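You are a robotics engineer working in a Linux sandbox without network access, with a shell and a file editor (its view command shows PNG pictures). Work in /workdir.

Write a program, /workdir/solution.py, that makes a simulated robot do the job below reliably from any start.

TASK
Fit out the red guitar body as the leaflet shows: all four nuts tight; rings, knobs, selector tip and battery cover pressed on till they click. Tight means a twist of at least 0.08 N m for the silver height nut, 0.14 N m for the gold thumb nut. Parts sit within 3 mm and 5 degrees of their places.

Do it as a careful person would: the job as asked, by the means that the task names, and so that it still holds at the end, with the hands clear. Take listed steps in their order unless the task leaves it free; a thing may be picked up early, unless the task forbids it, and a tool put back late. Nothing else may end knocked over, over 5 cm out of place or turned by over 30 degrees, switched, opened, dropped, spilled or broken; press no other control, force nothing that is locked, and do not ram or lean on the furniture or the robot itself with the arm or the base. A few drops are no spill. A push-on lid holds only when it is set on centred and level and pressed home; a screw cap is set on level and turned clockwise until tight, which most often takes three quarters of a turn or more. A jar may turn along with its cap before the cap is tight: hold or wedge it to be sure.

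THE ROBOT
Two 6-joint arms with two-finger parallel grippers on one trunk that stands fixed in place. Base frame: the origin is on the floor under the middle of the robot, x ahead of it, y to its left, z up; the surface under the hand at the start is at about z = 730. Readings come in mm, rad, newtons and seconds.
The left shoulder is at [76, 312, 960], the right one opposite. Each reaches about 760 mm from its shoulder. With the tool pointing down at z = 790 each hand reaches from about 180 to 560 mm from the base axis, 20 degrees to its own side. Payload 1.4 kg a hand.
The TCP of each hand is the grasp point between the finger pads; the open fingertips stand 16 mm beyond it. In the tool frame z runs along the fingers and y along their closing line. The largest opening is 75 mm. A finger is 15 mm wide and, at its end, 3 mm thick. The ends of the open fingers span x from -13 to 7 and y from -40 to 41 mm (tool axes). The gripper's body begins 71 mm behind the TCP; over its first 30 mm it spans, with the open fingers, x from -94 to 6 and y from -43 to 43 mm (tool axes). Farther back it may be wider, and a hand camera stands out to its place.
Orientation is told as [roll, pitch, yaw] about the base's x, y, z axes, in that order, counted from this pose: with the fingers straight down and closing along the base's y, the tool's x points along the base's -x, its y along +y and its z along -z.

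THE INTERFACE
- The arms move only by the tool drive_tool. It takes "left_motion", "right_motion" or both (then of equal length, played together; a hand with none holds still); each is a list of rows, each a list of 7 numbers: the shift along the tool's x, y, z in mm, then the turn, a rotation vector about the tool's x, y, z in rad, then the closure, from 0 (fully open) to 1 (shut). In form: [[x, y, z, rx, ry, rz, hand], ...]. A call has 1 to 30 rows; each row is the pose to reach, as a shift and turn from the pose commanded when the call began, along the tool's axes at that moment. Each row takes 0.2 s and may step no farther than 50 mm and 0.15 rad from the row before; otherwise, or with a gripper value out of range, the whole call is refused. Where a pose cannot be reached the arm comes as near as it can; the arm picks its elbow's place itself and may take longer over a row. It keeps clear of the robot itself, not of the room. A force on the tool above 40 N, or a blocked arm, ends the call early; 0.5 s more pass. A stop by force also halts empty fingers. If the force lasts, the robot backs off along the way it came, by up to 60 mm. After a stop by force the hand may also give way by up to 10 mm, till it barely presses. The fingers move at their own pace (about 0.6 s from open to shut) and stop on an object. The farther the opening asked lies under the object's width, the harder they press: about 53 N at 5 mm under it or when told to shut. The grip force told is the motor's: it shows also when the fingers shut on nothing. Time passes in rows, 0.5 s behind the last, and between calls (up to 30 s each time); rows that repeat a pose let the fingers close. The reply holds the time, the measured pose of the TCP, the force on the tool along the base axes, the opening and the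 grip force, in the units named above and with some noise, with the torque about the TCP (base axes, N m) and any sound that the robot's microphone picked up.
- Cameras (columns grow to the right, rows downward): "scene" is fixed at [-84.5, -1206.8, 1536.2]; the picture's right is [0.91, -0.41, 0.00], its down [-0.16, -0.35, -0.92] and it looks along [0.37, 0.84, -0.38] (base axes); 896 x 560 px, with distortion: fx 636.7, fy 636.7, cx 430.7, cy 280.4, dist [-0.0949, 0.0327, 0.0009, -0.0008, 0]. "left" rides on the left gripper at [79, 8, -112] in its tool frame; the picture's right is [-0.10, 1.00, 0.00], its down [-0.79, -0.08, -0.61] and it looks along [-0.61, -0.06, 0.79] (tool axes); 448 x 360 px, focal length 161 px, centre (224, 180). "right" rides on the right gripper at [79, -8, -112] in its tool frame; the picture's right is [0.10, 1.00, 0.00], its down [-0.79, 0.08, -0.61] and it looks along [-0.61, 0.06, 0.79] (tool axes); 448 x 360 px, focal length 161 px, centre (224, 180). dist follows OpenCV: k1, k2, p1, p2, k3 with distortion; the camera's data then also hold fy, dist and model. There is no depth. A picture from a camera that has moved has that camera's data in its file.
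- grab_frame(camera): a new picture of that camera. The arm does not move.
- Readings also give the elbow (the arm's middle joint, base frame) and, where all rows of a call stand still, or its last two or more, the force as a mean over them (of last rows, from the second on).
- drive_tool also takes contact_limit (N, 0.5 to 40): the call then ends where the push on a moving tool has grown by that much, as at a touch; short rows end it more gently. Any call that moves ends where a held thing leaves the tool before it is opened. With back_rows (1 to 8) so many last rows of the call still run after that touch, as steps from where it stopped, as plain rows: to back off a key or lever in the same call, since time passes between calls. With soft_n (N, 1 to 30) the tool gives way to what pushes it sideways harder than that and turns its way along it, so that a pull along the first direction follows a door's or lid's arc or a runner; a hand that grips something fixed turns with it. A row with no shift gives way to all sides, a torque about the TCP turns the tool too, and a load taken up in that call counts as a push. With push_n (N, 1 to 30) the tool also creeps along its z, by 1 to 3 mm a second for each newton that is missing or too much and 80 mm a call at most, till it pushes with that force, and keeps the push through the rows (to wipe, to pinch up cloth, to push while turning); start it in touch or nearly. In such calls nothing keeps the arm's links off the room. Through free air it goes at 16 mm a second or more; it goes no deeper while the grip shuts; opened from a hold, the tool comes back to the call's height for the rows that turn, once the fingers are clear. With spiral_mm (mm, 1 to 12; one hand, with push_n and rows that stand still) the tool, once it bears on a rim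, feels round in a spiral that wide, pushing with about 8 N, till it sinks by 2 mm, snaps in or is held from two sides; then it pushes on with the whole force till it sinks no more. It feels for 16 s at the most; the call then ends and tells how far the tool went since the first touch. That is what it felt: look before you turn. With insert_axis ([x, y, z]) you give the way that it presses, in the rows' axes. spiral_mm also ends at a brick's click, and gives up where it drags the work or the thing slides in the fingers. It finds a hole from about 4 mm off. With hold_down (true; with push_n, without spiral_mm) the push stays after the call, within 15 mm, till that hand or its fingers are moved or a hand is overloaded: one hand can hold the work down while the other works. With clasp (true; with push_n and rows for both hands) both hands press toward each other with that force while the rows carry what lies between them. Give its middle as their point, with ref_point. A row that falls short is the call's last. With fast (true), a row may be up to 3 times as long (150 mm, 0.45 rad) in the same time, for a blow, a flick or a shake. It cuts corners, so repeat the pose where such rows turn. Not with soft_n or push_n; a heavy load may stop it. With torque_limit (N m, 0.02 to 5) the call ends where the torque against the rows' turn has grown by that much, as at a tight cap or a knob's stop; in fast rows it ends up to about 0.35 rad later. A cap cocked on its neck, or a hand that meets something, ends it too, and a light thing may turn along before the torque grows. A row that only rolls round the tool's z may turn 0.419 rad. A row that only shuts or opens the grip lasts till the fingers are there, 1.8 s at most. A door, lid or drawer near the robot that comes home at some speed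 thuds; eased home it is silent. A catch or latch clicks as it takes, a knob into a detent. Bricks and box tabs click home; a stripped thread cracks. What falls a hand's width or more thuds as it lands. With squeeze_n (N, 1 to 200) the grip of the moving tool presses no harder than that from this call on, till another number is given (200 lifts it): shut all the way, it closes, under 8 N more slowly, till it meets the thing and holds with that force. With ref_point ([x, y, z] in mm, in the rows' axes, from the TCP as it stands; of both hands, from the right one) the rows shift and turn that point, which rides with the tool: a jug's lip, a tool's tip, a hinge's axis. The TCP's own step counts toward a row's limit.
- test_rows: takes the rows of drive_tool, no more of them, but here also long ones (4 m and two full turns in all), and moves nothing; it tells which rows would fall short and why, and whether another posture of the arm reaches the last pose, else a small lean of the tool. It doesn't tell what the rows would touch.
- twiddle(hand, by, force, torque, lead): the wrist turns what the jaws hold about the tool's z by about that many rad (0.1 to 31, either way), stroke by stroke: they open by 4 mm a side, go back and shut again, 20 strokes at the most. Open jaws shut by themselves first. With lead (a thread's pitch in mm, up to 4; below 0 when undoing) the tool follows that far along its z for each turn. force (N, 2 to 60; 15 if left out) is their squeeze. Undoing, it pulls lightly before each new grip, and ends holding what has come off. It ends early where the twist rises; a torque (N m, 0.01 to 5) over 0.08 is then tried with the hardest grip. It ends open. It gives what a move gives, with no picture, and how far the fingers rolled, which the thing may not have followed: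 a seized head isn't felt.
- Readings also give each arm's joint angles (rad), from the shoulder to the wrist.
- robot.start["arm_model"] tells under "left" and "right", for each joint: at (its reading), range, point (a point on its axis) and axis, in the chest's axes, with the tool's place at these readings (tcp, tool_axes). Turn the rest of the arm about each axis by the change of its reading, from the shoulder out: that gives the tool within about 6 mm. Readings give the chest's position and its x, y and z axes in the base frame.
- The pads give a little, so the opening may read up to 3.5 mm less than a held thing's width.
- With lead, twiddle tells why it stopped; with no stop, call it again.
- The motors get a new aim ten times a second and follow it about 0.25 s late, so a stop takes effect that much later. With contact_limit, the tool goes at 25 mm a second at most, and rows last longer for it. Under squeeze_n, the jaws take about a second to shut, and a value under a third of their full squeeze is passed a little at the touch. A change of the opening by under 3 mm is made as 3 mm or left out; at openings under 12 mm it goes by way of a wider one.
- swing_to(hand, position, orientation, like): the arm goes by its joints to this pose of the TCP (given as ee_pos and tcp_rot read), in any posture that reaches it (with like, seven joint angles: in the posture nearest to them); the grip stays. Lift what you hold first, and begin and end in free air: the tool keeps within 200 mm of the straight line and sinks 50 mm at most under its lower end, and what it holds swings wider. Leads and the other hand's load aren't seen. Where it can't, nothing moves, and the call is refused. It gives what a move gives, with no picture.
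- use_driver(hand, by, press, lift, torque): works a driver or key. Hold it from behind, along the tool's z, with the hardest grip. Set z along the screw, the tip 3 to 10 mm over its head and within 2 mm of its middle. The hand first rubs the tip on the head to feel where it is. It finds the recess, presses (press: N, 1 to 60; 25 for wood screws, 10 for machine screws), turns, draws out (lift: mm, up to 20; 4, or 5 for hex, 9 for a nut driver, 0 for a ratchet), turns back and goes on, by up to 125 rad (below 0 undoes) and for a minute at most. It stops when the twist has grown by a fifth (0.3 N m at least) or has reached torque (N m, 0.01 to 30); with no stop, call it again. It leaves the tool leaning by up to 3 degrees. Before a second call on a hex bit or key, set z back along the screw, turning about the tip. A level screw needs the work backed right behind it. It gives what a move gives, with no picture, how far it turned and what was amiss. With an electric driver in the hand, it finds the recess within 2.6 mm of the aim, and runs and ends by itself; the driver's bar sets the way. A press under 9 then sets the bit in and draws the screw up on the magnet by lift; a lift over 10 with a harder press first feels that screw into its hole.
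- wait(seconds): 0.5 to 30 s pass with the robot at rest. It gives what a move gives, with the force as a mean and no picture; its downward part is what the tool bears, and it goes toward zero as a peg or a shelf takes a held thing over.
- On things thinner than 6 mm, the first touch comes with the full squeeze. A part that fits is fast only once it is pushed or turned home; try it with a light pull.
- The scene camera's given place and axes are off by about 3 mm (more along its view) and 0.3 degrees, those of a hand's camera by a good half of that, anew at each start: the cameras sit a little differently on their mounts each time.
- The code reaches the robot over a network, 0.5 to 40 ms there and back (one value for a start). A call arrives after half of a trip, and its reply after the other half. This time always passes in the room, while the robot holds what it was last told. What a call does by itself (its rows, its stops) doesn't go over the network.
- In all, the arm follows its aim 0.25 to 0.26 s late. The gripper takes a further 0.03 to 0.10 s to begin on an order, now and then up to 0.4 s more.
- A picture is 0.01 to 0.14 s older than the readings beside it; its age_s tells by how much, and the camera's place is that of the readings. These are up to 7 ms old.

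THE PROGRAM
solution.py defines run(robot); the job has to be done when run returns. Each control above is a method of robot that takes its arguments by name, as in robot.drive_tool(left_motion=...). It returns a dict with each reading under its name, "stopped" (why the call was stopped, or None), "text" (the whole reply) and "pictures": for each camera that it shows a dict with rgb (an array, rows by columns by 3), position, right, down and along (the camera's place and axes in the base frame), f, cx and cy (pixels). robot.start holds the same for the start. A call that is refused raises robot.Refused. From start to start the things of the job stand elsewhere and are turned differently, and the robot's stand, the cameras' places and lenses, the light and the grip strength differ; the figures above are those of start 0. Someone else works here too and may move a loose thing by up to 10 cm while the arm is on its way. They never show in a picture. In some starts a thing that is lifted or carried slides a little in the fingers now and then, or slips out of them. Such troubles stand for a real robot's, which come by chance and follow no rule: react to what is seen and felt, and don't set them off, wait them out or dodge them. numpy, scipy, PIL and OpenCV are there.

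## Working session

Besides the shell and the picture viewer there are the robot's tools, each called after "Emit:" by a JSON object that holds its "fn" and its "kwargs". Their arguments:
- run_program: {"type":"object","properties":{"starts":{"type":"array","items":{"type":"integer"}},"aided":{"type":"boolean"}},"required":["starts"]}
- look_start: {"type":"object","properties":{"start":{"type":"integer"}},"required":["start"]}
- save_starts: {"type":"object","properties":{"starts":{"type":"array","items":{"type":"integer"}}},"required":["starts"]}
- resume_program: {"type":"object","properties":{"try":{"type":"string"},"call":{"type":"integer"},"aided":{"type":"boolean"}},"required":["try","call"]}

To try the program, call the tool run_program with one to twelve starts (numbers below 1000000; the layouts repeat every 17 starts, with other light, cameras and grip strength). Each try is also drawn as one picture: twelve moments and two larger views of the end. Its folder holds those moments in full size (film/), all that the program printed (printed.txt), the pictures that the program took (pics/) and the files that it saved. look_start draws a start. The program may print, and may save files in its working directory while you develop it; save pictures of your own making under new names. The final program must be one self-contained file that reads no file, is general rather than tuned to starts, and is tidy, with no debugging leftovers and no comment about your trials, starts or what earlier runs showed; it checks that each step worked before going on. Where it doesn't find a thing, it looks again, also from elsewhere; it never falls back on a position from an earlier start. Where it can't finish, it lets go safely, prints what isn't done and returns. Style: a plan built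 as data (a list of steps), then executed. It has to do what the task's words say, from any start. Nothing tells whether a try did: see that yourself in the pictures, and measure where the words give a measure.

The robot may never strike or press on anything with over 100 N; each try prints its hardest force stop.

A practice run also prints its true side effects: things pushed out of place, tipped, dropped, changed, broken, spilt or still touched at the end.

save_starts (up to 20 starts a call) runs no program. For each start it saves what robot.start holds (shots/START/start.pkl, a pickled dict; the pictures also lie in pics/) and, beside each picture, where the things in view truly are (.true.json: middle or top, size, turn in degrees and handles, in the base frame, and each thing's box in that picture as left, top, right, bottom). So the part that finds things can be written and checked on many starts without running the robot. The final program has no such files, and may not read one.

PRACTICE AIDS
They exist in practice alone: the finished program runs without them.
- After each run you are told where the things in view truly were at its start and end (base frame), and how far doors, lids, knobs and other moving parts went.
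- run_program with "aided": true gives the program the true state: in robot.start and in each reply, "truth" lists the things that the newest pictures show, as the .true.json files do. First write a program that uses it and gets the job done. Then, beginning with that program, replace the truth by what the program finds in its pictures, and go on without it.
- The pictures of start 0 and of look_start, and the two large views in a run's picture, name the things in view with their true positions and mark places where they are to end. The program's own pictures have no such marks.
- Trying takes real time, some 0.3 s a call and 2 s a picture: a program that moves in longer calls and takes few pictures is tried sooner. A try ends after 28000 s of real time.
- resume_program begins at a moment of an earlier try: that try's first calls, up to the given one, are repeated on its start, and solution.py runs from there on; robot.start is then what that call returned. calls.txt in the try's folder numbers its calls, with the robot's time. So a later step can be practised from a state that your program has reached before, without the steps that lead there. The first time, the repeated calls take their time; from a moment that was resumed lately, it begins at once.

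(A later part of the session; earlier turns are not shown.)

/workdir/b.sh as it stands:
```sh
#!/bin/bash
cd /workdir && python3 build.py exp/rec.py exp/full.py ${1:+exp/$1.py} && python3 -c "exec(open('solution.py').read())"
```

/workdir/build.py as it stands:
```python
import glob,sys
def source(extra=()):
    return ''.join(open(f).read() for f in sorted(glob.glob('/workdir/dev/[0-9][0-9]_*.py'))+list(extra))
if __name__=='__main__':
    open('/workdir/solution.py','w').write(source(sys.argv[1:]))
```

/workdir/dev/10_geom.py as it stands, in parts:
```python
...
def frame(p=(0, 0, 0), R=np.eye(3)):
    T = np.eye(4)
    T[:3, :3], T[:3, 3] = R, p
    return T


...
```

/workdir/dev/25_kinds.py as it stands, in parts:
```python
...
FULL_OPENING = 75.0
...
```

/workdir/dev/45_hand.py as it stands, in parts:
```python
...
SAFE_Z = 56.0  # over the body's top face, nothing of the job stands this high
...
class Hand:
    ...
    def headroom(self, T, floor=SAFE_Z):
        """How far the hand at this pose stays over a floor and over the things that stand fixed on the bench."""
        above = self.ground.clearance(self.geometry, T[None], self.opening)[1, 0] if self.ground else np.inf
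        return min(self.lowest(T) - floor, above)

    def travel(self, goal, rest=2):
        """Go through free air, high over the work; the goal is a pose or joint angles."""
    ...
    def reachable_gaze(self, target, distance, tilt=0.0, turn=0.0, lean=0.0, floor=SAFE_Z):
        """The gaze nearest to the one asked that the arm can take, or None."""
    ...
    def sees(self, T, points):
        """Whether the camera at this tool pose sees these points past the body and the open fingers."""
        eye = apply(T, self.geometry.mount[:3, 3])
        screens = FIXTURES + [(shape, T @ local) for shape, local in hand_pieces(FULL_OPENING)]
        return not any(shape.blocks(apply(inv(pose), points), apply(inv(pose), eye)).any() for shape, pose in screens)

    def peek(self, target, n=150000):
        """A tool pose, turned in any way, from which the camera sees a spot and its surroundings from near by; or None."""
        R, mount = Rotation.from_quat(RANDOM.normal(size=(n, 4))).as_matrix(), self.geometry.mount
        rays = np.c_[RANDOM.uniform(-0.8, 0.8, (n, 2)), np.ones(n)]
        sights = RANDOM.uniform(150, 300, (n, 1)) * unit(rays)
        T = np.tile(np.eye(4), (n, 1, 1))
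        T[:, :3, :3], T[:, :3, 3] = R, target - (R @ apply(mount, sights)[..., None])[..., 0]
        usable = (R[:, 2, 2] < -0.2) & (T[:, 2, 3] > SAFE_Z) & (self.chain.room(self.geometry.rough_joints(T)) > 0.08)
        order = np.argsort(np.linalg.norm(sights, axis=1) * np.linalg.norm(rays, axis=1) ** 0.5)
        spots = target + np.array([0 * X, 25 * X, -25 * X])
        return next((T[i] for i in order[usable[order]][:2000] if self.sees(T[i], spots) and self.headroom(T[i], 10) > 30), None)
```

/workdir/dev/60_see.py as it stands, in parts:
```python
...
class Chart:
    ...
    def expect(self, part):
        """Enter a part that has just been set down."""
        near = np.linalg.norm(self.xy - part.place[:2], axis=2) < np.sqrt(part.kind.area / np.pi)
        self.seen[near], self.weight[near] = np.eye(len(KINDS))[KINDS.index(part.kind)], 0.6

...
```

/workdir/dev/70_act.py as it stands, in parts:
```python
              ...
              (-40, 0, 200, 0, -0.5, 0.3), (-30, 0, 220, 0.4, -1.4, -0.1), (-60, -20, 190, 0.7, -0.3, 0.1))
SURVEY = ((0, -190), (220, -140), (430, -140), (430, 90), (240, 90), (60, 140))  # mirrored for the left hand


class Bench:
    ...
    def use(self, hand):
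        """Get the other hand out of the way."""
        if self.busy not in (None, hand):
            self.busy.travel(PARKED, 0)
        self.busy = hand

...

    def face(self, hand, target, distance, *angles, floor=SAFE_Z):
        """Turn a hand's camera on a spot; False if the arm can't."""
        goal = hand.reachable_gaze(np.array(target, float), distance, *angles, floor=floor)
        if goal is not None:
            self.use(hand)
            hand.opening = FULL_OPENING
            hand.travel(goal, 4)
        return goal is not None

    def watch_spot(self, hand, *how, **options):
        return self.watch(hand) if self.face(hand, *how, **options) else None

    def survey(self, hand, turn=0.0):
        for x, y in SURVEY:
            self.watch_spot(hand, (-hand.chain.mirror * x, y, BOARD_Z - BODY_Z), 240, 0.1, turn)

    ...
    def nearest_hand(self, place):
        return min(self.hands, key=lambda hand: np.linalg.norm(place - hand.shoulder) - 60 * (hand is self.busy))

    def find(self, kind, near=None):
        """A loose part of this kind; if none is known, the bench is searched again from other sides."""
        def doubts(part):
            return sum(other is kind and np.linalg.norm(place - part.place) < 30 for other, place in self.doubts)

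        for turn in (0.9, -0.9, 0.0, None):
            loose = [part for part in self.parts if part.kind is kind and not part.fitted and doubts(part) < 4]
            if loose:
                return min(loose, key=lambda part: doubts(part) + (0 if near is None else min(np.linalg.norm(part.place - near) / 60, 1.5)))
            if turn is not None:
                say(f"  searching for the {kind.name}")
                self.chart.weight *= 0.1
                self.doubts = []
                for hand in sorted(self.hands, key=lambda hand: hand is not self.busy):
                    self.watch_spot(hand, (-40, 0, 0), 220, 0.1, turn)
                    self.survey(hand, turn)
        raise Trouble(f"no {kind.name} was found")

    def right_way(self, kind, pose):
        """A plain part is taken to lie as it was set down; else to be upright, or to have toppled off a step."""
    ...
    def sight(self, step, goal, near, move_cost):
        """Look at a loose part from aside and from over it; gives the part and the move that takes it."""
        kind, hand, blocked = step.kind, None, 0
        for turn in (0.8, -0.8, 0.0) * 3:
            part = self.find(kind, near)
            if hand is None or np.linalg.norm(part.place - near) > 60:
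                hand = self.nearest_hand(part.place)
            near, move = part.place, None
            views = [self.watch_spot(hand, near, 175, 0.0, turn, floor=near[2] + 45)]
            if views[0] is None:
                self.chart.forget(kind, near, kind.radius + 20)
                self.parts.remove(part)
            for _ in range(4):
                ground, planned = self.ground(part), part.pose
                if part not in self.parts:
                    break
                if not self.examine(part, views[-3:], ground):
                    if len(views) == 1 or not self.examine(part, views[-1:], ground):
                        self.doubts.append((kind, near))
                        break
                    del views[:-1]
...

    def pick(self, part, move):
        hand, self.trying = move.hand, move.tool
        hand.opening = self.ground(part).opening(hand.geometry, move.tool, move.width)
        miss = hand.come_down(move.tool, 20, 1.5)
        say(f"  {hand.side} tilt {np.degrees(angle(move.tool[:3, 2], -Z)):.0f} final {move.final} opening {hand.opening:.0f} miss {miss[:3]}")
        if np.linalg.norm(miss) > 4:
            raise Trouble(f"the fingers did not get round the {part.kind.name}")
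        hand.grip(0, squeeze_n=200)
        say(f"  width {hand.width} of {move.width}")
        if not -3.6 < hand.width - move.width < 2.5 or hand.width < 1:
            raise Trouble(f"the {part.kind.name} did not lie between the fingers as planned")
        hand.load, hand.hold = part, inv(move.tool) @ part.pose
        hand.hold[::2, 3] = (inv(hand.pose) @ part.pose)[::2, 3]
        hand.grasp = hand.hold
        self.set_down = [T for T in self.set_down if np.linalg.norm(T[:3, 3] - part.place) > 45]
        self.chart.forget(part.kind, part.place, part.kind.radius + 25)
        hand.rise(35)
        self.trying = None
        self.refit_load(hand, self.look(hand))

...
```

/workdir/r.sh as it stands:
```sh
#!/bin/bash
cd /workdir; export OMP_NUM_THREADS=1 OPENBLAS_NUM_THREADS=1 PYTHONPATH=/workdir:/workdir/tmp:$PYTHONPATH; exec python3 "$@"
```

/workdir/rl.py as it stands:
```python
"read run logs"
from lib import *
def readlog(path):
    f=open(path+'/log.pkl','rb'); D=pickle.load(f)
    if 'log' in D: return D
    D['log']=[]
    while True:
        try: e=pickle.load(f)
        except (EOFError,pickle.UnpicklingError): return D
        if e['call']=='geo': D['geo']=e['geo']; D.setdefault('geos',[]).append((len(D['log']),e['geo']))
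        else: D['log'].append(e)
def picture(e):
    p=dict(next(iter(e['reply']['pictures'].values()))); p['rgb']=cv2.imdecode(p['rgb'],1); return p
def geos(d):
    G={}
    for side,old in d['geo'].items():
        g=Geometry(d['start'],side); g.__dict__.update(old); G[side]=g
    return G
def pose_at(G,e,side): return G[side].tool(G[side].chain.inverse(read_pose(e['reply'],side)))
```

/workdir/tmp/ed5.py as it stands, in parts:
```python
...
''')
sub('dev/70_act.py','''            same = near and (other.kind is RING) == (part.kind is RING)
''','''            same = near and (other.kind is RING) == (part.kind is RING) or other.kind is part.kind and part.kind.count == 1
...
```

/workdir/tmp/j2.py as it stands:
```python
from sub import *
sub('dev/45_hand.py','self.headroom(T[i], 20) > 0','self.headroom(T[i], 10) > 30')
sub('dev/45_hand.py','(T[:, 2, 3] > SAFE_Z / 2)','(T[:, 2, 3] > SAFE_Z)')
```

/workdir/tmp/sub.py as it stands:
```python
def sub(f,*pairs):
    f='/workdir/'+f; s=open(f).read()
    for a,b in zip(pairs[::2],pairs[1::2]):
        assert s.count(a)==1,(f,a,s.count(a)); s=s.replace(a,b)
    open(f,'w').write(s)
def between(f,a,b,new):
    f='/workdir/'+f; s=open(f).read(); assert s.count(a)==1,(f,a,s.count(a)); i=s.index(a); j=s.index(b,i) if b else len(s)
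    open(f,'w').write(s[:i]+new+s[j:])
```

```bash
cd /workdir && cat > tmp/j3.py <<'EOF'
from sub import *
between('dev/45_hand.py','    def peek(self, target, n=150000):','        R, mount = Rotation.from_quat','''    def peek(self, gaze, target, n=150000):
        """The gaze, or if the body hides the target from there, a pose that is turned in any way and sees round it."""
        if self.sees(gaze, target[None]):
            return gaze
''')
sub('dev/45_hand.py','self.headroom(T[i], 10) > 30), None)','self.headroom(T[i], 10) > 30), gaze)')
between('dev/70_act.py','    def face(self, hand, target','    def watch_spot','''    def face(self, hand, target, distance, *angles, close=False):
        """Turn a hand's camera on a spot; False if the arm can't. A close look may come low, and sees round the body."""
        target = np.array(target, float)
        goal = hand.reachable_gaze(target, distance, *angles, floor=target[2] + 45 if close else SAFE_Z)
        if goal is not None:
            self.use(hand)
            hand.opening = FULL_OPENING
            hand.travel(hand.peek(goal, target + 3 * Z) if close else goal, 4)
        return goal is not None

''')
sub('dev/70_act.py','self.watch_spot(hand, near, 175, 0.0, turn, floor=near[2] + 45)','self.watch_spot(hand, near, 175, 0.0, turn, close=True)')
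sub('dev/70_act.py','''                    self.survey(hand, turn)
''','''                    self.survey(hand, turn)
                for spot in BEHIND:
                    self.watch_spot(self.nearest_hand(spot), spot, 200, 0.0, turn, close=True)
''')
sub('dev/70_act.py','''mirrored for the left hand
''','''mirrored for the left hand
BEHIND = np.array([(-90, 150, -40), (30, 120, -33), (130, 135, -33)], float)  # where the body may hide a part
''')
between('dev/70_act.py','''        self.parts.remove(part)
        self.watch_spot(hand, part.place + shift, 230)''','    def pick(self','''        part.pose, part.seen_at = frame(shift) @ part.pose, np.inf
        self.chart.expect(part)
        self.watch_spot(hand, part.place, 230)
        return part.place

''')
EOF
cat tmp/sub.py; ./r.sh tmp/j3.py; grep -n "def peek" -A16 dev/45_hand.py; grep -n "def slide" -A22 dev/70_act.py
```

```text
def sub(f,*pairs):
    f='/workdir/'+f; s=open(f).read()
    for a,b in zip(pairs[::2],pairs[1::2]):
        assert s.count(a)==1,(f,a,s.count(a)); s=s.replace(a,b)
    open(f,'w').write(s)
def between(f,a,b,new):
    f='/workdir/'+f; s=open(f).read(); assert s.count(a)==1,(f,a,s.count(a)); i=s.index(a); j=s.index(b,i) if b else len(s)
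    open(f,'w').write(s[:i]+new+s[j:])
289:    def peek(self, gaze, target, n=150000):
290-        """The gaze, or if the body hides the target from there, a pose that is turned in any way and sees round it."""
291-        if self.sees(gaze, target[None]):
292-            return gaze
293-        R, mount = Rotation.from_quat(RANDOM.normal(size=(n, 4))).as_matrix(), self.geometry.mount
294-        rays = np.c_[RANDOM.uniform(-0.8, 0.8, (n, 2)), np.ones(n)]
295-        sights = RANDOM.uniform(150, 300, (n, 1)) * unit(rays)
296-        T = np.tile(np.eye(4), (n, 1, 1))
297-        T[:, :3, :3], T[:, :3, 3] = R, target - (R @ apply(mount, sights)[..., None])[..., 0]
298-        usable = (R[:, 2, 2] < -0.2) & (T[:, 2, 3] > SAFE_Z) & (self.chain.room(self.geometry.rough_joints(T)) > 0.08)
299-        order = np.argsort(np.linalg.norm(sights, axis=1) * np.linalg.norm(rays, axis=1) ** 0.5)
300-        spots = target + np.array([0 * X, 25 * X, -25 * X])
301-        return next((T[i] for i in order[usable[order]][:2000] if self.sees(T[i], spots) and self.headroom(T[i], 10) > 30), gaze)
232:    def slide(self, part):
233-        """Draw a part that can't be taken where it lies over the bench; gives where it should be then."""
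234-        plan = plan_slide(self.hands, self.ground(part), part)
235-        if plan is None:
236-            raise Trouble(f"there is no room to take the {part.kind.name}")
237-        shift, hand, tool = plan
238-        say(f"  slide by {shift} {hand.side} tilt {np.degrees(angle(tool[:3, 2], -Z)):.0f}")
239-        self.touch(hand, tool, self.look)
240-        for share in np.linspace(0, 1, int(np.linalg.norm(shift) / 40) + 2):
241-            miss = hand.glide(frame(share * shift) @ tool, 4 * (0.5 * unit(share * shift) - Z), shake=())
242-            say(f"    miss {miss[:3]} {reading(hand)}")
243-        hand.rise(HOVER)
244-        self.chart.forget(part.kind, part.place, part.kind.radius + 25)
245-        part.pose, part.seen_at = frame(shift) @ part.pose, np.inf
246-        self.chart.expect(part)
247-        self.watch_spot(hand, part.place, 230)
248-        return part.place
249-
250-    def pick(self, part, move):
251-        hand, self.trying = move.hand, move.tool
252-        hand.opening = self.ground(part).opening(hand.geometry, move.tool, move.width)
253-        miss = hand.come_down(move.tool, 20, 1.5)
254-        say(f"  {hand.side} tilt {np.degrees(angle(move.tool[:3, 2], -Z)):.0f} final {move.final} opening {hand.opening:.0f} miss {miss[:3]}")
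```

```bash
cd /workdir && cat lib.py | head -30; time ./r.sh tmp/smoke.py 2>&1 | tail -30
```

```text
import build,pickle,inspect,time,glob,sys
exec(compile(build.source(),'<lib>','exec'))
from tools import montage
from scipy.spatial import cKDTree
np.set_printoptions(suppress=True,precision=2,linewidth=200)
def campose(pic): return frame(pic['position'],rot(rotvec(np.c_[pic['right'],pic['down'],pic['along']])))
def defaults(f): return {k:v.default for k,v in inspect.signature(f).parameters.items() if isinstance(v.default,float)}
def aspieces(p): return [(p,np.eye(4))] if isinstance(p,Shape) else p
def refine(make,params,groups,its=4,sd=2.,reach=2,verbose=True,fixed=()):
    "groups: dicts views,pose,cov,prior,screens,arg"
    P=dict(params); keys=[k for k in P if k not in fixed]
    for it in range(its):
        A=np.eye(len(keys))/sd**2; b=np.array([(params[k]-P[k]) for k in keys])/sd**2; sc=[]; cache={}
        for g in groups:
            arg=g.get('arg',())
            if arg not in cache:
                base=aspieces(make(*arg,**P)); pts=lambda pc:np.vstack([apply(T,s.edges[:,:3]) for s,T in pc]); p0=pts(base); D=[]
                for k in keys:
                    p1=pts(aspieces(make(*arg,**{**P,k:P[k]+.01}))); d=(p1[cKDTree(p1).query(p0)[1]]-p0)/.01; d[np.linalg.norm(d,axis=1)>6]=0; D.append(d)
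                cache[arg]=(base,cKDTree(p0),np.stack(D,-1))
            base,tree,D=cache[arg]
            r=fit(g['views'],base,g['pose'],g['cov'],(3,2),g['prior'],g.get('screens',())); g['pose']=r.pose; g['score']=r.score; sc.append(r.score)
            ev=[e for e in (edge_evidence(v,base,r.pose,reach,g.get('screens',())) for v in g['views']) if e is not None]
            if not ev or r.score<g.get('least',.15): continue
            pt,sl,w,off,st=(np.concatenate(x) for x in zip(*ev))
            J=np.einsum('ni,nik->nk',sl[:,:3]@r.pose[:3,:3],D[tree.query(apply(inv(r.pose),pt))[1]])
            m=st*np.exp(-.5*(off/(.5*reach))**2); sh=m/(m.sum(1,keepdims=True)+.1); W=w*sh.sum(1); y=w*(sh*off).sum(1)
            S=np.linalg.inv(g['cov']); App=sl.T@(sl*W[:,None])+S; Apk=sl.T@(J*W[:,None]); bp=sl.T@y+S@twist_to(r.pose,g['prior'])
            K=np.linalg.solve(App,Apk); A+=J.T@(J*W[:,None])-Apk.T@K; b+=J.T@y-K.T@bp
        d=np.linalg.solve(A,b)
bridge 135 16
reject
thumb nut 1430 174
reject
thumb nut 1267 140
silver pickup 99 13
black pickup 96 13
ring 108 15
ring 108 15
battery 98 13
selector 106 13
control plate 112 14
battery cover 115 15
selector tip 118 15
knob 106 15
knob 99 15
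real	0m17.841s
user	0m17.445s
sys	0m0.203s
```

```bash
cd /workdir && ./b.sh && rm -rf dev_032 && cp -r dev dev_032
```

```text
(no output)
```

Emit:
{"fn": "run_program", "kwargs": {"starts": [153,156,157,158,159,160,161,162,164,165,166,174], "aided": true}}

```text
start 153: the program ran to its end; ended at 3047 s after 1378 calls; force stops 0; side effects: none; picture: runs/032_start153/film.png
truly, at the start (base frame, mm): black guitar pickup middle [332.0, 353.0, 755.0], turned -177.0 degrees; silver guitar pickup middle [408.0, 438.0, 743.0], turned 92.0 degrees; silver guitar bridge middle [599.0, 220.0, 747.0], turned -90.0 degrees; gold tailpiece middle [346.0, -18.0, 748.0], turned -7.0 degrees; silver control plate middle [375.0, -382.0, 758.0], turned 134.0 degrees; pickup selector middle [353.0, -203.0, 763.0], turned -30.0 degrees; blue preamp battery middle [486.0, -418.0, 750.0], turned -76.0 degrees; cream pickup ring middle [628.0, 413.0, 746.0], turned 149.0 degrees; cream pickup ring middle [658.0, 287.0, 747.0], turned 76.0 degrees; silver height nut middle [518.0, 433.0, 734.0], turned 175.0 degrees; gold thumb nut middle [522.0, 346.0, 748.0], turned -32.0 degrees; silver height nut middle [387.0, 263.0, 746.0], turned -177.0 degrees; gold thumb nut middle [351.0, 221.0, 748.0], turned 82.0 degrees; black control knob middle [541.0, -206.0, 750.0], turned 105.0 degrees; black control knob middle [637.0, -293.0, 750.0], turned -141.0 degrees; orange selector tip middle [439.0, -292.0, 748.0], turned 162.0 degrees
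truly, at the end (base frame, mm): black guitar pickup middle [516.0, -56.0, 777.0], turned 90.0 degrees; silver guitar pickup middle [517.0, 20.0, 777.0], turned 90.0 degrees; silver guitar bridge middle [519.0, 71.0, 793.0], turned -90.0 degrees; gold tailpiece middle [518.0, 118.0, 787.0], turned 89.0 degrees; pickup selector middle [437.0, -74.0, 783.0], turned -15.0 degrees; blue preamp battery middle [605.0, 79.0, 764.0], turned -91.0 degrees; cream pickup ring middle [517.0, 20.0, 782.0], turned 90.0 degrees; cream pickup ring middle [516.0, -56.0, 782.0], turned 90.0 degrees; silver height nut middle [555.0, 70.0, 784.0], turned 167.0 degrees; gold thumb nut middle [560.0, 117.0, 800.0], turned 47.0 degrees; black battery cover middle [606.0, 79.0, 783.0], turned 89.0 degrees
The guitar is fitted out.

start 156: the program ran to its end; ended at 5154 s after 2572 calls; force stops 0; side effects: none; picture: runs/032_start156/film.png
truly, at the start (base frame, mm): black guitar pickup middle [508.0, 421.0, 754.0], turned 25.0 degrees; silver guitar pickup middle [495.0, 287.0, 755.0], turned 169.0 degrees; silver guitar bridge middle [599.0, 220.0, 747.0], turned -90.0 degrees; gold tailpiece middle [332.0, 183.0, 748.0], turned -161.0 degrees; silver control plate middle [680.0, -289.0, 754.0], turned -25.0 degrees; pickup selector middle [554.0, -284.0, 763.0], turned 1.0 degrees; blue preamp battery middle [617.0, -225.0, 750.0], turned -49.0 degrees; cream pickup ring middle [668.0, 384.0, 745.0], turned -115.0 degrees; cream pickup ring middle [599.0, 295.0, 746.0], turned -90.0 degrees; silver height nut middle [383.0, 403.0, 746.0], turned -70.0 degrees; gold thumb nut middle [314.0, 267.0, 740.0], turned -84.0 degrees; silver height nut middle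 [368.0, 296.0, 746.0], turned 31.0 degrees; gold thumb nut middle [435.0, 240.0, 748.0], turned 96.0 degrees; black control knob middle [499.0, -212.0, 750.0], turned -70.0 degrees; black control knob middle [339.0, -291.0, 750.0], turned -179.0 degrees; orange selector tip middle [604.0, -388.0, 748.0], turned -28.0 degrees
truly, at the end (base frame, mm): black guitar pickup middle [515.0, -57.0, 777.0], turned 89.0 degrees; silver guitar pickup middle [517.0, 20.0, 777.0], turned 89.0 degrees; silver guitar bridge middle [517.0, 71.0, 793.0], turned -91.0 degrees; gold tailpiece middle [517.0, 118.0, 787.0], turned -91.0 degrees; silver control plate middle [391.0, 224.0, 757.0], turned 43.0 degrees; pickup selector middle [437.0, -74.0, 783.0], turned 26.0 degrees; blue preamp battery middle [605.0, 79.0, 764.0], turned -91.0 degrees; cream pickup ring middle [517.0, 20.0, 782.0], turned -91.0 degrees; cream pickup ring middle [516.0, -56.0, 782.0], turned -90.0 degrees; silver height nut middle [555.0, 70.0, 784.0], turned -122.0 degrees; gold thumb nut middle [477.0, 118.0, 800.0], turned 101.0 degrees; silver height nut middle [481.0, 71.0, 784.0], turned 5.0 degrees; gold thumb nut middle [559.0, 117.0, 800.0], turned 44.0 degrees; black control knob middle [499.0, -212.0, 750.0], turned -70.0 degrees; black control knob middle [339.0, -291.0, 750.0], turned -179.0 degrees; orange selector tip middle [437.0, -74.0, 801.0], turned -116.0 degrees
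FAILED control plate
The guitar is fitted out.

start 157: the program ran to its end; ended at 6024 s after 2767 calls; force stops 0; side effects: none; picture: runs/032_start157/film.png
truly, at the start (base frame, mm): black guitar pickup middle [531.0, 351.0, 755.0], turned -18.0 degrees; silver guitar pickup middle [536.0, 245.0, 755.0], turned -90.0 degrees; silver guitar bridge middle [724.0, 11.0, 735.0], turned -3.0 degrees; gold tailpiece middle [536.0, 172.0, 748.0], turned -90.0 degrees; silver control plate middle [518.0, -421.0, 758.0], turned 91.0 degrees; pickup selector middle [494.0, -277.0, 763.0], turned 73.0 degrees; blue preamp battery middle [363.0, -38.0, 738.0], turned -81.0 degrees; cream pickup ring middle [630.0, 362.0, 746.0], turned 49.0 degrees; cream pickup ring middle [653.0, 174.0, 746.0], turned -115.0 degrees; silver height nut middle [362.0, 246.0, 734.0], turned 109.0 degrees; gold thumb nut middle [388.0, 72.0, 748.0], turned -131.0 degrees; silver height nut middle [410.0, 248.0, 746.0], turned -166.0 degrees; gold thumb nut middle [403.0, 330.0, 748.0], turned 64.0 degrees; black control knob middle [737.0, -301.0, 740.0], turned -79.0 degrees; black control knob middle [549.0, -260.0, 750.0], turned -167.0 degrees; orange selector tip middle [421.0, -251.0, 748.0], turned 177.0 degrees
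truly, at the end (base frame, mm): black guitar pickup middle [566.0, -105.0, 777.0], turned -88.0 degrees; silver guitar pickup middle [564.0, -29.0, 777.0], turned -89.0 degrees; silver guitar bridge middle [724.0, 11.0, 735.0], turned -3.0 degrees; gold tailpiece middle [562.0, 68.0, 787.0], turned -90.0 degrees; silver control plate middle [479.0, 32.0, 780.0], turned -89.0 degrees; pickup selector middle [488.0, -126.0, 783.0], turned -108.0 degrees; blue preamp battery middle [651.0, 32.0, 764.0], turned -89.0 degrees; cream pickup ring middle [564.0, -30.0, 782.0], turned 91.0 degrees; cream pickup ring middle [566.0, -106.0, 782.0], turned -88.0 degrees; silver height nut middle [526.0, 21.0, 784.0], turned -37.0 degrees; gold thumb nut middle [521.0, 67.0, 800.0], turned -46.0 degrees; silver height nut middle [600.0, 22.0, 784.0], turned 176.0 degrees; gold thumb nut middle [603.0, 69.0, 800.0], turned -16.0 degrees; black control knob middle [479.0, 60.0, 793.0], turned -129.0 degrees; black control knob middle [480.0, 4.0, 793.0], turned -138.0 degrees; orange selector tip middle [488.0, -126.0, 801.0], turned 5.0 degrees
FAILED bridge
FAILED battery cover
The guitar is fitted out.

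start 158: the program ran to its end; ended at 3775 s after 1685 calls; force stops 1, the hardest at 40 N; side effects: none; picture: runs/032_start158/film.png
truly, at the start (base frame, mm): black guitar pickup middle [455.0, 432.0, 751.0], turned 158.0 degrees; silver guitar pickup middle [562.0, 293.0, 755.0], turned -88.0 degrees; silver guitar bridge middle [599.0, 220.0, 747.0], turned -90.0 degrees; gold tailpiece middle [420.0, 211.0, 748.0], turned 71.0 degrees; silver control plate middle [639.0, -251.0, 758.0], turned 17.0 degrees; pickup selector middle [627.0, -418.0, 763.0], turned -157.0 degrees; blue preamp battery middle [373.0, -375.0, 750.0], turned 53.0 degrees; cream pickup ring middle [605.0, 425.0, 743.0], turned -82.0 degrees; cream pickup ring middle [678.0, 293.0, 747.0], turned -61.0 degrees; silver height nut middle [395.0, 269.0, 746.0], turned -89.0 degrees; gold thumb nut middle [311.0, 209.0, 736.0], turned -11.0 degrees; silver height nut middle [347.0, 280.0, 746.0], turned -33.0 degrees; gold thumb nut middle [313.0, 353.0, 740.0], turned -74.0 degrees; black control knob middle [428.0, -230.0, 750.0], turned -136.0 degrees; black control knob middle [437.0, -330.0, 750.0], turned -24.0 degrees; orange selector tip middle [482.0, -375.0, 748.0], turned 75.0 degrees
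truly, at the end (base frame, mm): black guitar pickup middle [515.0, -57.0, 777.0], turned 90.0 degrees; silver guitar pickup middle [515.0, 19.0, 777.0], turned -90.0 degrees; silver guitar bridge middle [514.0, 69.0, 793.0], turned -90.0 degrees; gold tailpiece middle [513.0, 117.0, 787.0], turned 90.0 degrees; silver control plate middle [431.0, 82.0, 780.0], turned -89.0 degrees; blue preamp battery middle [602.0, 79.0, 764.0], turned -90.0 degrees; cream pickup ring middle [515.0, -58.0, 782.0], turned -90.0 degrees; cream pickup ring middle [515.0, 18.0, 782.0], turned -90.0 degrees; silver height nut middle [551.0, 70.0, 784.0], turned -107.0 degrees; gold thumb nut middle [555.0, 117.0, 800.0], turned -56.0 degrees; gold thumb nut middle [473.0, 116.0, 800.0], turned -15.0 degrees; black control knob middle [431.0, 54.0, 793.0], turned -87.0 degrees; black control knob middle [430.0, 110.0, 793.0], turned 23.0 degrees; black battery cover middle [602.0, 79.0, 783.0], turned 91.0 degrees
The guitar is fitted out.

start 159: the program ran to its end; ended at 3392 s after 1537 calls; force stops 0; side effects: none; picture: runs/032_start159/film.png
truly, at the start (base frame, mm): black guitar pickup middle [483.0, 253.0, 755.0], turned 89.0 degrees; silver guitar pickup middle [364.0, 387.0, 749.0], turned -80.0 degrees; silver guitar bridge middle [471.0, 330.0, 747.0], turned 55.0 degrees; gold tailpiece middle [319.0, -93.0, 745.0], turned 162.0 degrees; silver control plate middle [675.0, -368.0, 754.0], turned -167.0 degrees; pickup selector middle [467.0, -364.0, 763.0], turned 36.0 degrees; blue preamp battery middle [544.0, -354.0, 750.0], turned 104.0 degrees; cream pickup ring middle [671.0, 342.0, 743.0], turned 69.0 degrees; cream pickup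 ring middle [642.0, 240.0, 746.0], turned -115.0 degrees; silver height nut middle [409.0, 147.0, 746.0], turned -85.0 degrees; gold thumb nut middle [352.0, 110.0, 748.0], turned -155.0 degrees; silver height nut middle [345.0, 318.0, 746.0], turned -169.0 degrees; gold thumb nut middle [344.0, 274.0, 748.0], turned -50.0 degrees; black control knob middle [413.0, -271.0, 750.0], turned 20.0 degrees; black control knob middle [622.0, -263.0, 750.0], turned 67.0 degrees; orange selector tip middle [467.0, -435.0, 748.0], turned 89.0 degrees
truly, at the end (base frame, mm): black guitar pickup middle [516.0, -107.0, 777.0], turned -91.0 degrees; silver guitar pickup middle [516.0, -30.0, 777.0], turned -90.0 degrees; silver guitar bridge middle [518.0, 22.0, 793.0], turned 89.0 degrees; gold tailpiece middle [517.0, 68.0, 787.0], turned -91.0 degrees; silver control plate middle [434.0, 35.0, 780.0], turned -91.0 degrees; pickup selector middle [437.0, -123.0, 783.0], turned -135.0 degrees; blue preamp battery middle [606.0, 30.0, 764.0], turned -91.0 degrees; cream pickup ring middle [516.0, -106.0, 782.0], turned 89.0 degrees; cream pickup ring middle [517.0, -30.0, 782.0], turned -90.0 degrees; silver height nut middle [480.0, 21.0, 784.0], turned 110.0 degrees; gold thumb nut middle [477.0, 68.0, 800.0], turned 144.0 degrees; silver height nut middle [554.0, 21.0, 784.0], turned -82.0 degrees; gold thumb nut middle [559.0, 68.0, 800.0], turned 41.0 degrees; black control knob middle [434.0, 63.0, 793.0], turned -77.0 degrees; black control knob middle [433.0, 7.0, 793.0], turned 95.0 degrees; orange selector tip middle [437.0, -123.0, 801.0], turned 177.0 degrees
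The guitar is fitted out.

start 160: the program ran to its end; ended at 3766 s after 1716 calls; force stops 0; side effects: none; picture: runs/032_start160/film.png
truly, at the start (base frame, mm): black guitar pickup middle [554.0, 408.0, 755.0], turned -173.0 degrees; silver guitar pickup middle [462.0, 446.0, 749.0], turned 90.0 degrees; silver guitar bridge middle [411.0, 151.0, 747.0], turned 175.0 degrees; gold tailpiece middle [371.0, 245.0, 736.0], turned 0.0 degrees; silver control plate middle [483.0, -438.0, 754.0], turned 42.0 degrees; pickup selector middle [584.0, -324.0, 763.0], turned -161.0 degrees; blue preamp battery middle [421.0, -239.0, 750.0], turned 176.0 degrees; cream pickup ring middle [630.0, 412.0, 746.0], turned -159.0 degrees; cream pickup ring middle [701.0, 289.0, 747.0], turned 75.0 degrees; gold thumb nut middle [588.0, 220.0, 748.0], turned -108.0 degrees; silver height nut middle [420.0, 304.0, 746.0], turned -147.0 degrees; gold thumb nut middle [366.0, 337.0, 740.0], turned -81.0 degrees; black control knob middle [722.0, -257.0, 740.0], turned -104.0 degrees; black control knob middle [534.0, -345.0, 750.0], turned 89.0 degrees; orange selector tip middle [406.0, -184.0, 748.0], turned 63.0 degrees; black battery cover middle [445.0, -327.0, 751.0], turned -179.0 degrees
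truly, at the end (base frame, mm): black guitar pickup middle [566.0, -57.0, 777.0], turned 89.0 degrees; silver guitar pickup middle [567.0, 19.0, 777.0], turned 89.0 degrees; silver guitar bridge middle [568.0, 70.0, 793.0], turned -91.0 degrees; gold tailpiece middle [570.0, 116.0, 787.0], turned 88.0 degrees; silver control plate middle [485.0, 86.0, 780.0], turned -91.0 degrees; pickup selector middle [487.0, -74.0, 783.0], turned -120.0 degrees; cream pickup ring middle [566.0, -57.0, 782.0], turned -91.0 degrees; cream pickup ring middle [568.0, 19.0, 782.0], turned 89.0 degrees; silver height nut middle [532.0, 70.0, 784.0], turned 121.0 degrees; gold thumb nut middle [611.0, 116.0, 800.0], turned -138.0 degrees; silver height nut middle [606.0, 69.0, 784.0], turned 180.0 degrees; gold thumb nut middle [529.0, 117.0, 800.0], turned 89.0 degrees; black control knob middle [486.0, 114.0, 793.0], turned 54.0 degrees; black control knob middle [485.0, 58.0, 793.0], turned 161.0 degrees; orange selector tip middle [487.0, -74.0, 801.0], turned -40.0 degrees; black battery cover middle [657.0, 76.0, 783.0], turned -92.0 degrees
The guitar is fitted out.

start 161: the program ran to its end; ended at 3309 s after 1520 calls; force stops 0; side effects: none; picture: runs/032_start161/film.png
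truly, at the start (base frame, mm): black guitar pickup middle [520.0, 480.0, 751.0], turned 122.0 degrees; silver guitar pickup middle [536.0, 345.0, 755.0], turned -90.0 degrees; silver guitar bridge middle [649.0, 270.0, 747.0], turned -90.0 degrees; gold tailpiece middle [441.0, 244.0, 748.0], turned -86.0 degrees; silver control plate middle [687.0, -295.0, 758.0], turned -122.0 degrees; pickup selector middle [399.0, -171.0, 763.0], turned -154.0 degrees; blue preamp battery middle [394.0, -302.0, 750.0], turned -24.0 degrees; cream pickup ring middle [682.0, 462.0, 746.0], turned -57.0 degrees; cream pickup ring middle [436.0, 399.0, 746.0], turned -8.0 degrees; silver height nut middle [441.0, 285.0, 746.0], turned -158.0 degrees; gold thumb nut middle [369.0, 331.0, 736.0], turned 30.0 degrees; silver height nut middle [374.0, 443.0, 740.0], turned 30.0 degrees; gold thumb nut middle [362.0, 214.0, 736.0], turned 178.0 degrees; black control knob middle [469.0, -355.0, 750.0], turned 3.0 degrees; black control knob middle [730.0, -198.0, 738.0], turned -89.0 degrees; orange selector tip middle [568.0, -284.0, 748.0], turned 152.0 degrees
truly, at the end (base frame, mm): silver guitar pickup middle [567.0, 68.0, 777.0], turned -91.0 degrees; silver guitar bridge middle [568.0, 120.0, 793.0], turned -91.0 degrees; gold tailpiece middle [570.0, 167.0, 787.0], turned -92.0 degrees; silver control plate middle [486.0, 134.0, 780.0], turned -90.0 degrees; pickup selector middle [487.0, -25.0, 783.0], turned 11.0 degrees; cream pickup ring middle [568.0, 69.0, 782.0], turned -91.0 degrees; cream pickup ring middle [566.0, -7.0, 782.0], turned -91.0 degrees; silver height nut middle [532.0, 120.0, 784.0], turned 19.0 degrees; gold thumb nut middle [611.0, 166.0, 800.0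], turned 110.0 degrees; silver height nut middle [606.0, 119.0, 784.0], turned -130.0 degrees; gold thumb nut middle [529.0, 167.0, 800.0], turned -105.0 degrees; black control knob middle [486.0, 106.0, 793.0], turned 61.0 degrees; black control knob middle [486.0, 162.0, 793.0], turned 164.0 degrees; orange selector tip middle [487.0, -25.0, 801.0], turned 26.0 degrees; black battery cover middle [657.0, 127.0, 783.0], turned -91.0 degrees
The guitar is fitted out.

start 162: the program ran to its end; ended at 2884 s after 1286 calls; force stops 0; side effects: none; picture: runs/032_start162/film.png
truly, at the start (base frame, mm): black guitar pickup middle [436.0, 425.0, 755.0], turned -90.0 degrees; silver guitar pickup middle [439.0, 356.0, 755.0], turned -123.0 degrees; silver guitar bridge middle [505.0, 451.0, 747.0], turned -16.0 degrees; gold tailpiece middle [295.0, 455.0, 748.0], turned 21.0 degrees; silver control plate middle [615.0, -261.0, 754.0], turned 120.0 degrees; pickup selector middle [579.0, -341.0, 763.0], turned 171.0 degrees; blue preamp battery middle [455.0, -304.0, 750.0], turned 83.0 degrees; cream pickup ring middle [604.0, 371.0, 747.0], turned -128.0 degrees; silver height nut middle [282.0, 169.0, 746.0], turned -36.0 degrees; gold thumb nut middle [263.0, 77.0, 740.0], turned -82.0 degrees; silver height nut middle [435.0, 273.0, 746.0], turned -15.0 degrees; gold thumb nut middle [623.0, 240.0, 736.0], turned 94.0 degrees; black control knob middle [337.0, -161.0, 750.0], turned 9.0 degrees; black control knob middle [492.0, -206.0, 750.0], turned 88.0 degrees; orange selector tip middle [455.0, -225.0, 748.0], turned 124.0 degrees; black battery cover middle [405.0, -381.0, 748.0], turned 8.0 degrees
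truly, at the end (base frame, mm): black guitar pickup middle [465.0, -3.0, 777.0], turned -91.0 degrees; silver guitar pickup middle [466.0, 73.0, 777.0], turned -91.0 degrees; silver guitar bridge middle [466.0, 124.0, 793.0], turned -89.0 degrees; gold tailpiece middle [466.0, 172.0, 787.0], turned 89.0 degrees; silver control plate middle [383.0, 141.0, 780.0], turned -90.0 degrees; pickup selector middle [386.0, -21.0, 783.0], turned 74.0 degrees; cream pickup ring middle [465.0, -3.0, 782.0], turned -91.0 degrees; cream pickup ring middle [466.0, 73.0, 783.0], turned -91.0 degrees; silver height nut middle [503.0, 124.0, 784.0], turned -30.0 degrees; gold thumb nut middle [426.0, 171.0, 800.0], turned 59.0 degrees; silver height nut middle [429.0, 124.0, 784.0], turned -34.0 degrees; gold thumb nut middle [508.0, 171.0, 800.0], turned 62.0 degrees; black control knob middle [383.0, 169.0, 793.0], turned 39.0 degrees; black control knob middle [383.0, 113.0, 793.0], turned 123.0 degrees; orange selector tip middle [386.0, -21.0, 801.0], turned -49.0 degrees; black battery cover middle [554.0, 132.0, 783.0], turned 89.0 degrees
The guitar is fitted out.

start 164: the program ran to its end; ended at 3520 s after 1618 calls; force stops 0; side effects: none; picture: runs/032_start164/film.png
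truly, at the start (base frame, mm): black guitar pickup middle [458.0, 269.0, 755.0], turned 174.0 degrees; silver guitar pickup middle [370.0, 135.0, 752.0], turned 17.0 degrees; silver guitar bridge middle [676.0, 155.0, 747.0], turned 69.0 degrees; gold tailpiece middle [530.0, 240.0, 748.0], turned 167.0 degrees; silver control plate middle [638.0, -480.0, 758.0], turned -21.0 degrees; pickup selector middle [400.0, -130.0, 763.0], turned 88.0 degrees; blue preamp battery middle [375.0, -276.0, 748.0], turned -150.0 degrees; cream pickup ring middle [440.0, 377.0, 743.0], turned 54.0 degrees; cream pickup ring middle [674.0, 231.0, 746.0], turned -80.0 degrees; silver height nut middle [537.0, 153.0, 746.0], turned -133.0 degrees; gold thumb nut middle [363.0, -41.0, 736.0], turned -118.0 degrees; silver height nut middle [394.0, 287.0, 746.0], turned -134.0 degrees; gold thumb nut middle [361.0, 58.0, 736.0], turned 95.0 degrees; black control knob middle [404.0, -62.0, 750.0], turned -98.0 degrees; black control knob middle [406.0, -358.0, 750.0], turned 82.0 degrees; orange selector tip middle [560.0, -319.0, 748.0], turned 75.0 degrees
truly, at the end (base frame, mm): black guitar pickup middle [565.0, -104.0, 777.0], turned -90.0 degrees; silver guitar pickup middle [565.0, -26.0, 777.0], turned 90.0 degrees; silver guitar bridge middle [564.0, 25.0, 793.0], turned 91.0 degrees; gold tailpiece middle [565.0, 71.0, 787.0], turned 90.0 degrees; silver control plate middle [480.0, 36.0, 780.0], turned -90.0 degrees; pickup selector middle [486.0, -123.0, 783.0], turned 79.0 degrees; blue preamp battery middle [651.0, 34.0, 764.0], turned -89.0 degrees; cream pickup ring middle [565.0, -103.0, 782.0], turned -90.0 degrees; cream pickup ring middle [565.0, -27.0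, 782.0], turned -90.0 degrees; silver height nut middle [601.0, 24.0, 784.0], turned -157.0 degrees; gold thumb nut middle [605.0, 71.0, 800.0], turned 56.0 degrees; black control knob middle [481.0, 8.0, 793.0], turned -82.0 degrees; black battery cover middle [652.0, 33.0, 783.0], turned 91.0 degrees
The guitar is fitted out.

start 165: the program ran to its end; ended at 3086 s after 1405 calls; force stops 0; side effects: none; picture: runs/032_start165/film.png
truly, at the start (base frame, mm): black guitar pickup middle [288.0, 274.0, 755.0], turned -114.0 degrees; silver guitar pickup middle [455.0, 396.0, 755.0], turned -5.0 degrees; silver guitar bridge middle [565.0, 223.0, 747.0], turned -102.0 degrees; gold tailpiece middle [436.0, 222.0, 748.0], turned -90.0 degrees; silver control plate middle [437.0, -341.0, 758.0], turned 99.0 degrees; pickup selector middle [263.0, 16.0, 751.0], turned -22.0 degrees; blue preamp battery middle [288.0, -114.0, 750.0], turned 21.0 degrees; cream pickup ring middle [592.0, 433.0, 741.0], turned 89.0 degrees; cream pickup ring middle [573.0, 286.0, 746.0], turned 93.0 degrees; silver height nut middle [401.0, 388.0, 746.0], turned -109.0 degrees; gold thumb nut middle [330.0, 367.0, 748.0], turned -114.0 degrees; silver height nut middle [296.0, 433.0, 734.0], turned -65.0 degrees; gold thumb nut middle [475.0, 316.0, 748.0], turned -63.0 degrees; black control knob middle [297.0, -396.0, 750.0], turned -10.0 degrees; black control knob middle [576.0, -395.0, 750.0], turned 77.0 degrees; orange selector tip middle [382.0, -231.0, 748.0], turned -114.0 degrees
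truly, at the end (base frame, mm): black guitar pickup middle [464.0, -52.0, 777.0], turned -91.0 degrees; silver guitar pickup middle [466.0, 23.0, 777.0], turned -91.0 degrees; silver guitar bridge middle [467.0, 74.0, 793.0], turned -90.0 degrees; gold tailpiece middle [469.0, 121.0, 787.0], turned -91.0 degrees; silver control plate middle [384.0, 88.0, 780.0], turned -91.0 degrees; pickup selector middle [386.0, -71.0, 783.0], turned -11.0 degrees; cream pickup ring middle [465.0, -53.0, 782.0], turned 89.0 degrees; cream pickup ring middle [466.0, 23.0, 782.0], turned 89.0 degrees; silver height nut middle [504.0, 73.0, 784.0], turned -142.0 degrees; gold thumb nut middle [509.0, 120.0, 800.0], turned 153.0 degrees; silver height nut middle [430.0, 74.0, 784.0], turned -86.0 degrees; gold thumb nut middle [427.0, 121.0, 800.0], turned 32.0 degrees; black control knob middle [383.0, 60.0, 793.0], turned 143.0 degrees; black battery cover middle [555.0, 81.0, 783.0], turned 88.0 degrees
The guitar is fitted out.

start 166: the program ran to its end; ended at 3291 s after 1564 calls; force stops 0; side effects: none; picture: runs/032_start166/film.png
truly, at the start (base frame, mm): black guitar pickup middle [407.0, 455.0, 755.0], turned -27.0 degrees; silver guitar pickup middle [336.0, 297.0, 755.0], turned -154.0 degrees; silver guitar bridge middle [549.0, 270.0, 747.0], turned -90.0 degrees; gold tailpiece middle [477.0, 319.0, 748.0], turned 2.0 degrees; silver control plate middle [548.0, -211.0, 758.0], turned 33.0 degrees; pickup selector middle [282.0, -68.0, 763.0], turned 88.0 degrees; blue preamp battery middle [500.0, -332.0, 750.0], turned 135.0 degrees; cream pickup ring middle [584.0, 449.0, 746.0], turned -72.0 degrees; cream pickup ring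 middle [558.0, 325.0, 746.0], turned -91.0 degrees; silver height nut middle [295.0, 385.0, 746.0], turned -59.0 degrees; gold thumb nut middle [292.0, 18.0, 748.0], turned -121.0 degrees; silver height nut middle [265.0, 176.0, 734.0], turned -67.0 degrees; gold thumb nut middle [276.0, 484.0, 736.0], turned -163.0 degrees; black control knob middle [283.0, -227.0, 750.0], turned -116.0 degrees; black control knob middle [340.0, -202.0, 750.0], turned -42.0 degrees; black battery cover middle [421.0, -356.0, 751.0], turned -100.0 degrees
truly, at the end (base frame, mm): black guitar pickup middle [465.0, -2.0, 777.0], turned -90.0 degrees; silver guitar pickup middle [465.0, 74.0, 777.0], turned -90.0 degrees; silver guitar bridge middle [465.0, 125.0, 793.0], turned -90.0 degrees; gold tailpiece middle [466.0, 172.0, 787.0], turned 90.0 degrees; silver control plate middle [382.0, 139.0, 780.0], turned -90.0 degrees; pickup selector middle [386.0, -21.0, 783.0], turned 78.0 degrees; cream pickup ring middle [466.0, 73.0, 782.0], turned -91.0 degrees; cream pickup ring middle [465.0, -3.0, 782.0], turned -90.0 degrees; silver height nut middle [429.0, 124.0, 784.0], turned -116.0 degrees; gold thumb nut middle [507.0, 171.0, 800.0], turned 59.0 degrees; silver height nut middle [503.0, 124.0, 784.0], turned 156.0 degrees; gold thumb nut middle [425.0, 171.0, 800.0], turned 92.0 degrees; black control knob middle [382.0, 167.0, 793.0], turned -58.0 degrees; black control knob middle [382.0, 111.0, 793.0], turned -7.0 degrees; orange selector tip middle [656.0, -109.0, 736.0], turned 102.0 degrees; black battery cover middle [554.0, 133.0, 783.0], turned 89.0 degrees
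FAILED selector tip
The guitar is fitted out.

start 174: the program ran to its end; ended at 4804 s after 2165 calls; force stops 0; side effects: none; picture: runs/032_start174/film.png
truly, at the start (base frame, mm): black guitar pickup middle [531.0, 351.0, 755.0], turned -18.0 degrees; silver guitar pickup middle [536.0, 245.0, 755.0], turned -90.0 degrees; silver guitar bridge middle [724.0, 11.0, 735.0], turned -3.0 degrees; gold tailpiece middle [536.0, 172.0, 748.0], turned -90.0 degrees; silver control plate middle [518.0, -421.0, 758.0], turned 91.0 degrees; pickup selector middle [494.0, -277.0, 763.0], turned 73.0 degrees; blue preamp battery middle [363.0, -38.0, 738.0], turned -81.0 degrees; cream pickup ring middle [630.0, 362.0, 746.0], turned 49.0 degrees; cream pickup ring middle [653.0, 174.0, 746.0], turned -115.0 degrees; silver height nut middle [362.0, 246.0, 734.0], turned 109.0 degrees; gold thumb nut middle [388.0, 72.0, 748.0], turned -131.0 degrees; silver height nut middle [410.0, 248.0, 746.0], turned -166.0 degrees; gold thumb nut middle [403.0, 330.0, 748.0], turned 64.0 degrees; black control knob middle [737.0, -301.0, 740.0], turned -79.0 degrees; black control knob middle [549.0, -260.0, 750.0], turned -167.0 degrees; orange selector tip middle [421.0, -251.0, 748.0], turned 177.0 degrees
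truly, at the end (base frame, mm): black guitar pickup middle [566.0, -105.0, 777.0], turned -92.0 degrees; silver guitar pickup middle [567.0, -28.0, 777.0], turned -91.0 degrees; silver guitar bridge middle [724.0, 11.0, 735.0], turned -3.0 degrees; gold tailpiece middle [569.0, 70.0, 787.0], turned -91.0 degrees; silver control plate middle [485.0, 37.0, 780.0], turned -91.0 degrees; pickup selector middle [486.0, -122.0, 783.0], turned 101.0 degrees; cream pickup ring middle [568.0, -29.0, 782.0], turned 89.0 degrees; cream pickup ring middle [566.0, -105.0, 782.0], turned -92.0 degrees; silver height nut middle [532.0, 23.0, 784.0], turned -47.0 degrees; gold thumb nut middle [529.0, 70.0, 800.0], turned -149.0 degrees; silver height nut middle [606.0, 21.0, 784.0], turned 173.0 degrees; gold thumb nut middle [611.0, 68.0, 800.0], turned -13.0 degrees; black control knob middle [486.0, 65.0, 793.0], turned 31.0 degrees; black control knob middle [485.0, 9.0, 793.0], turned -130.0 degrees; orange selector tip middle [486.0, -122.0, 801.0], turned 8.0 degrees; black battery cover middle [657.0, 29.0, 783.0], turned 88.0 degrees
FAILED bridge
The guitar is fitted out.
```

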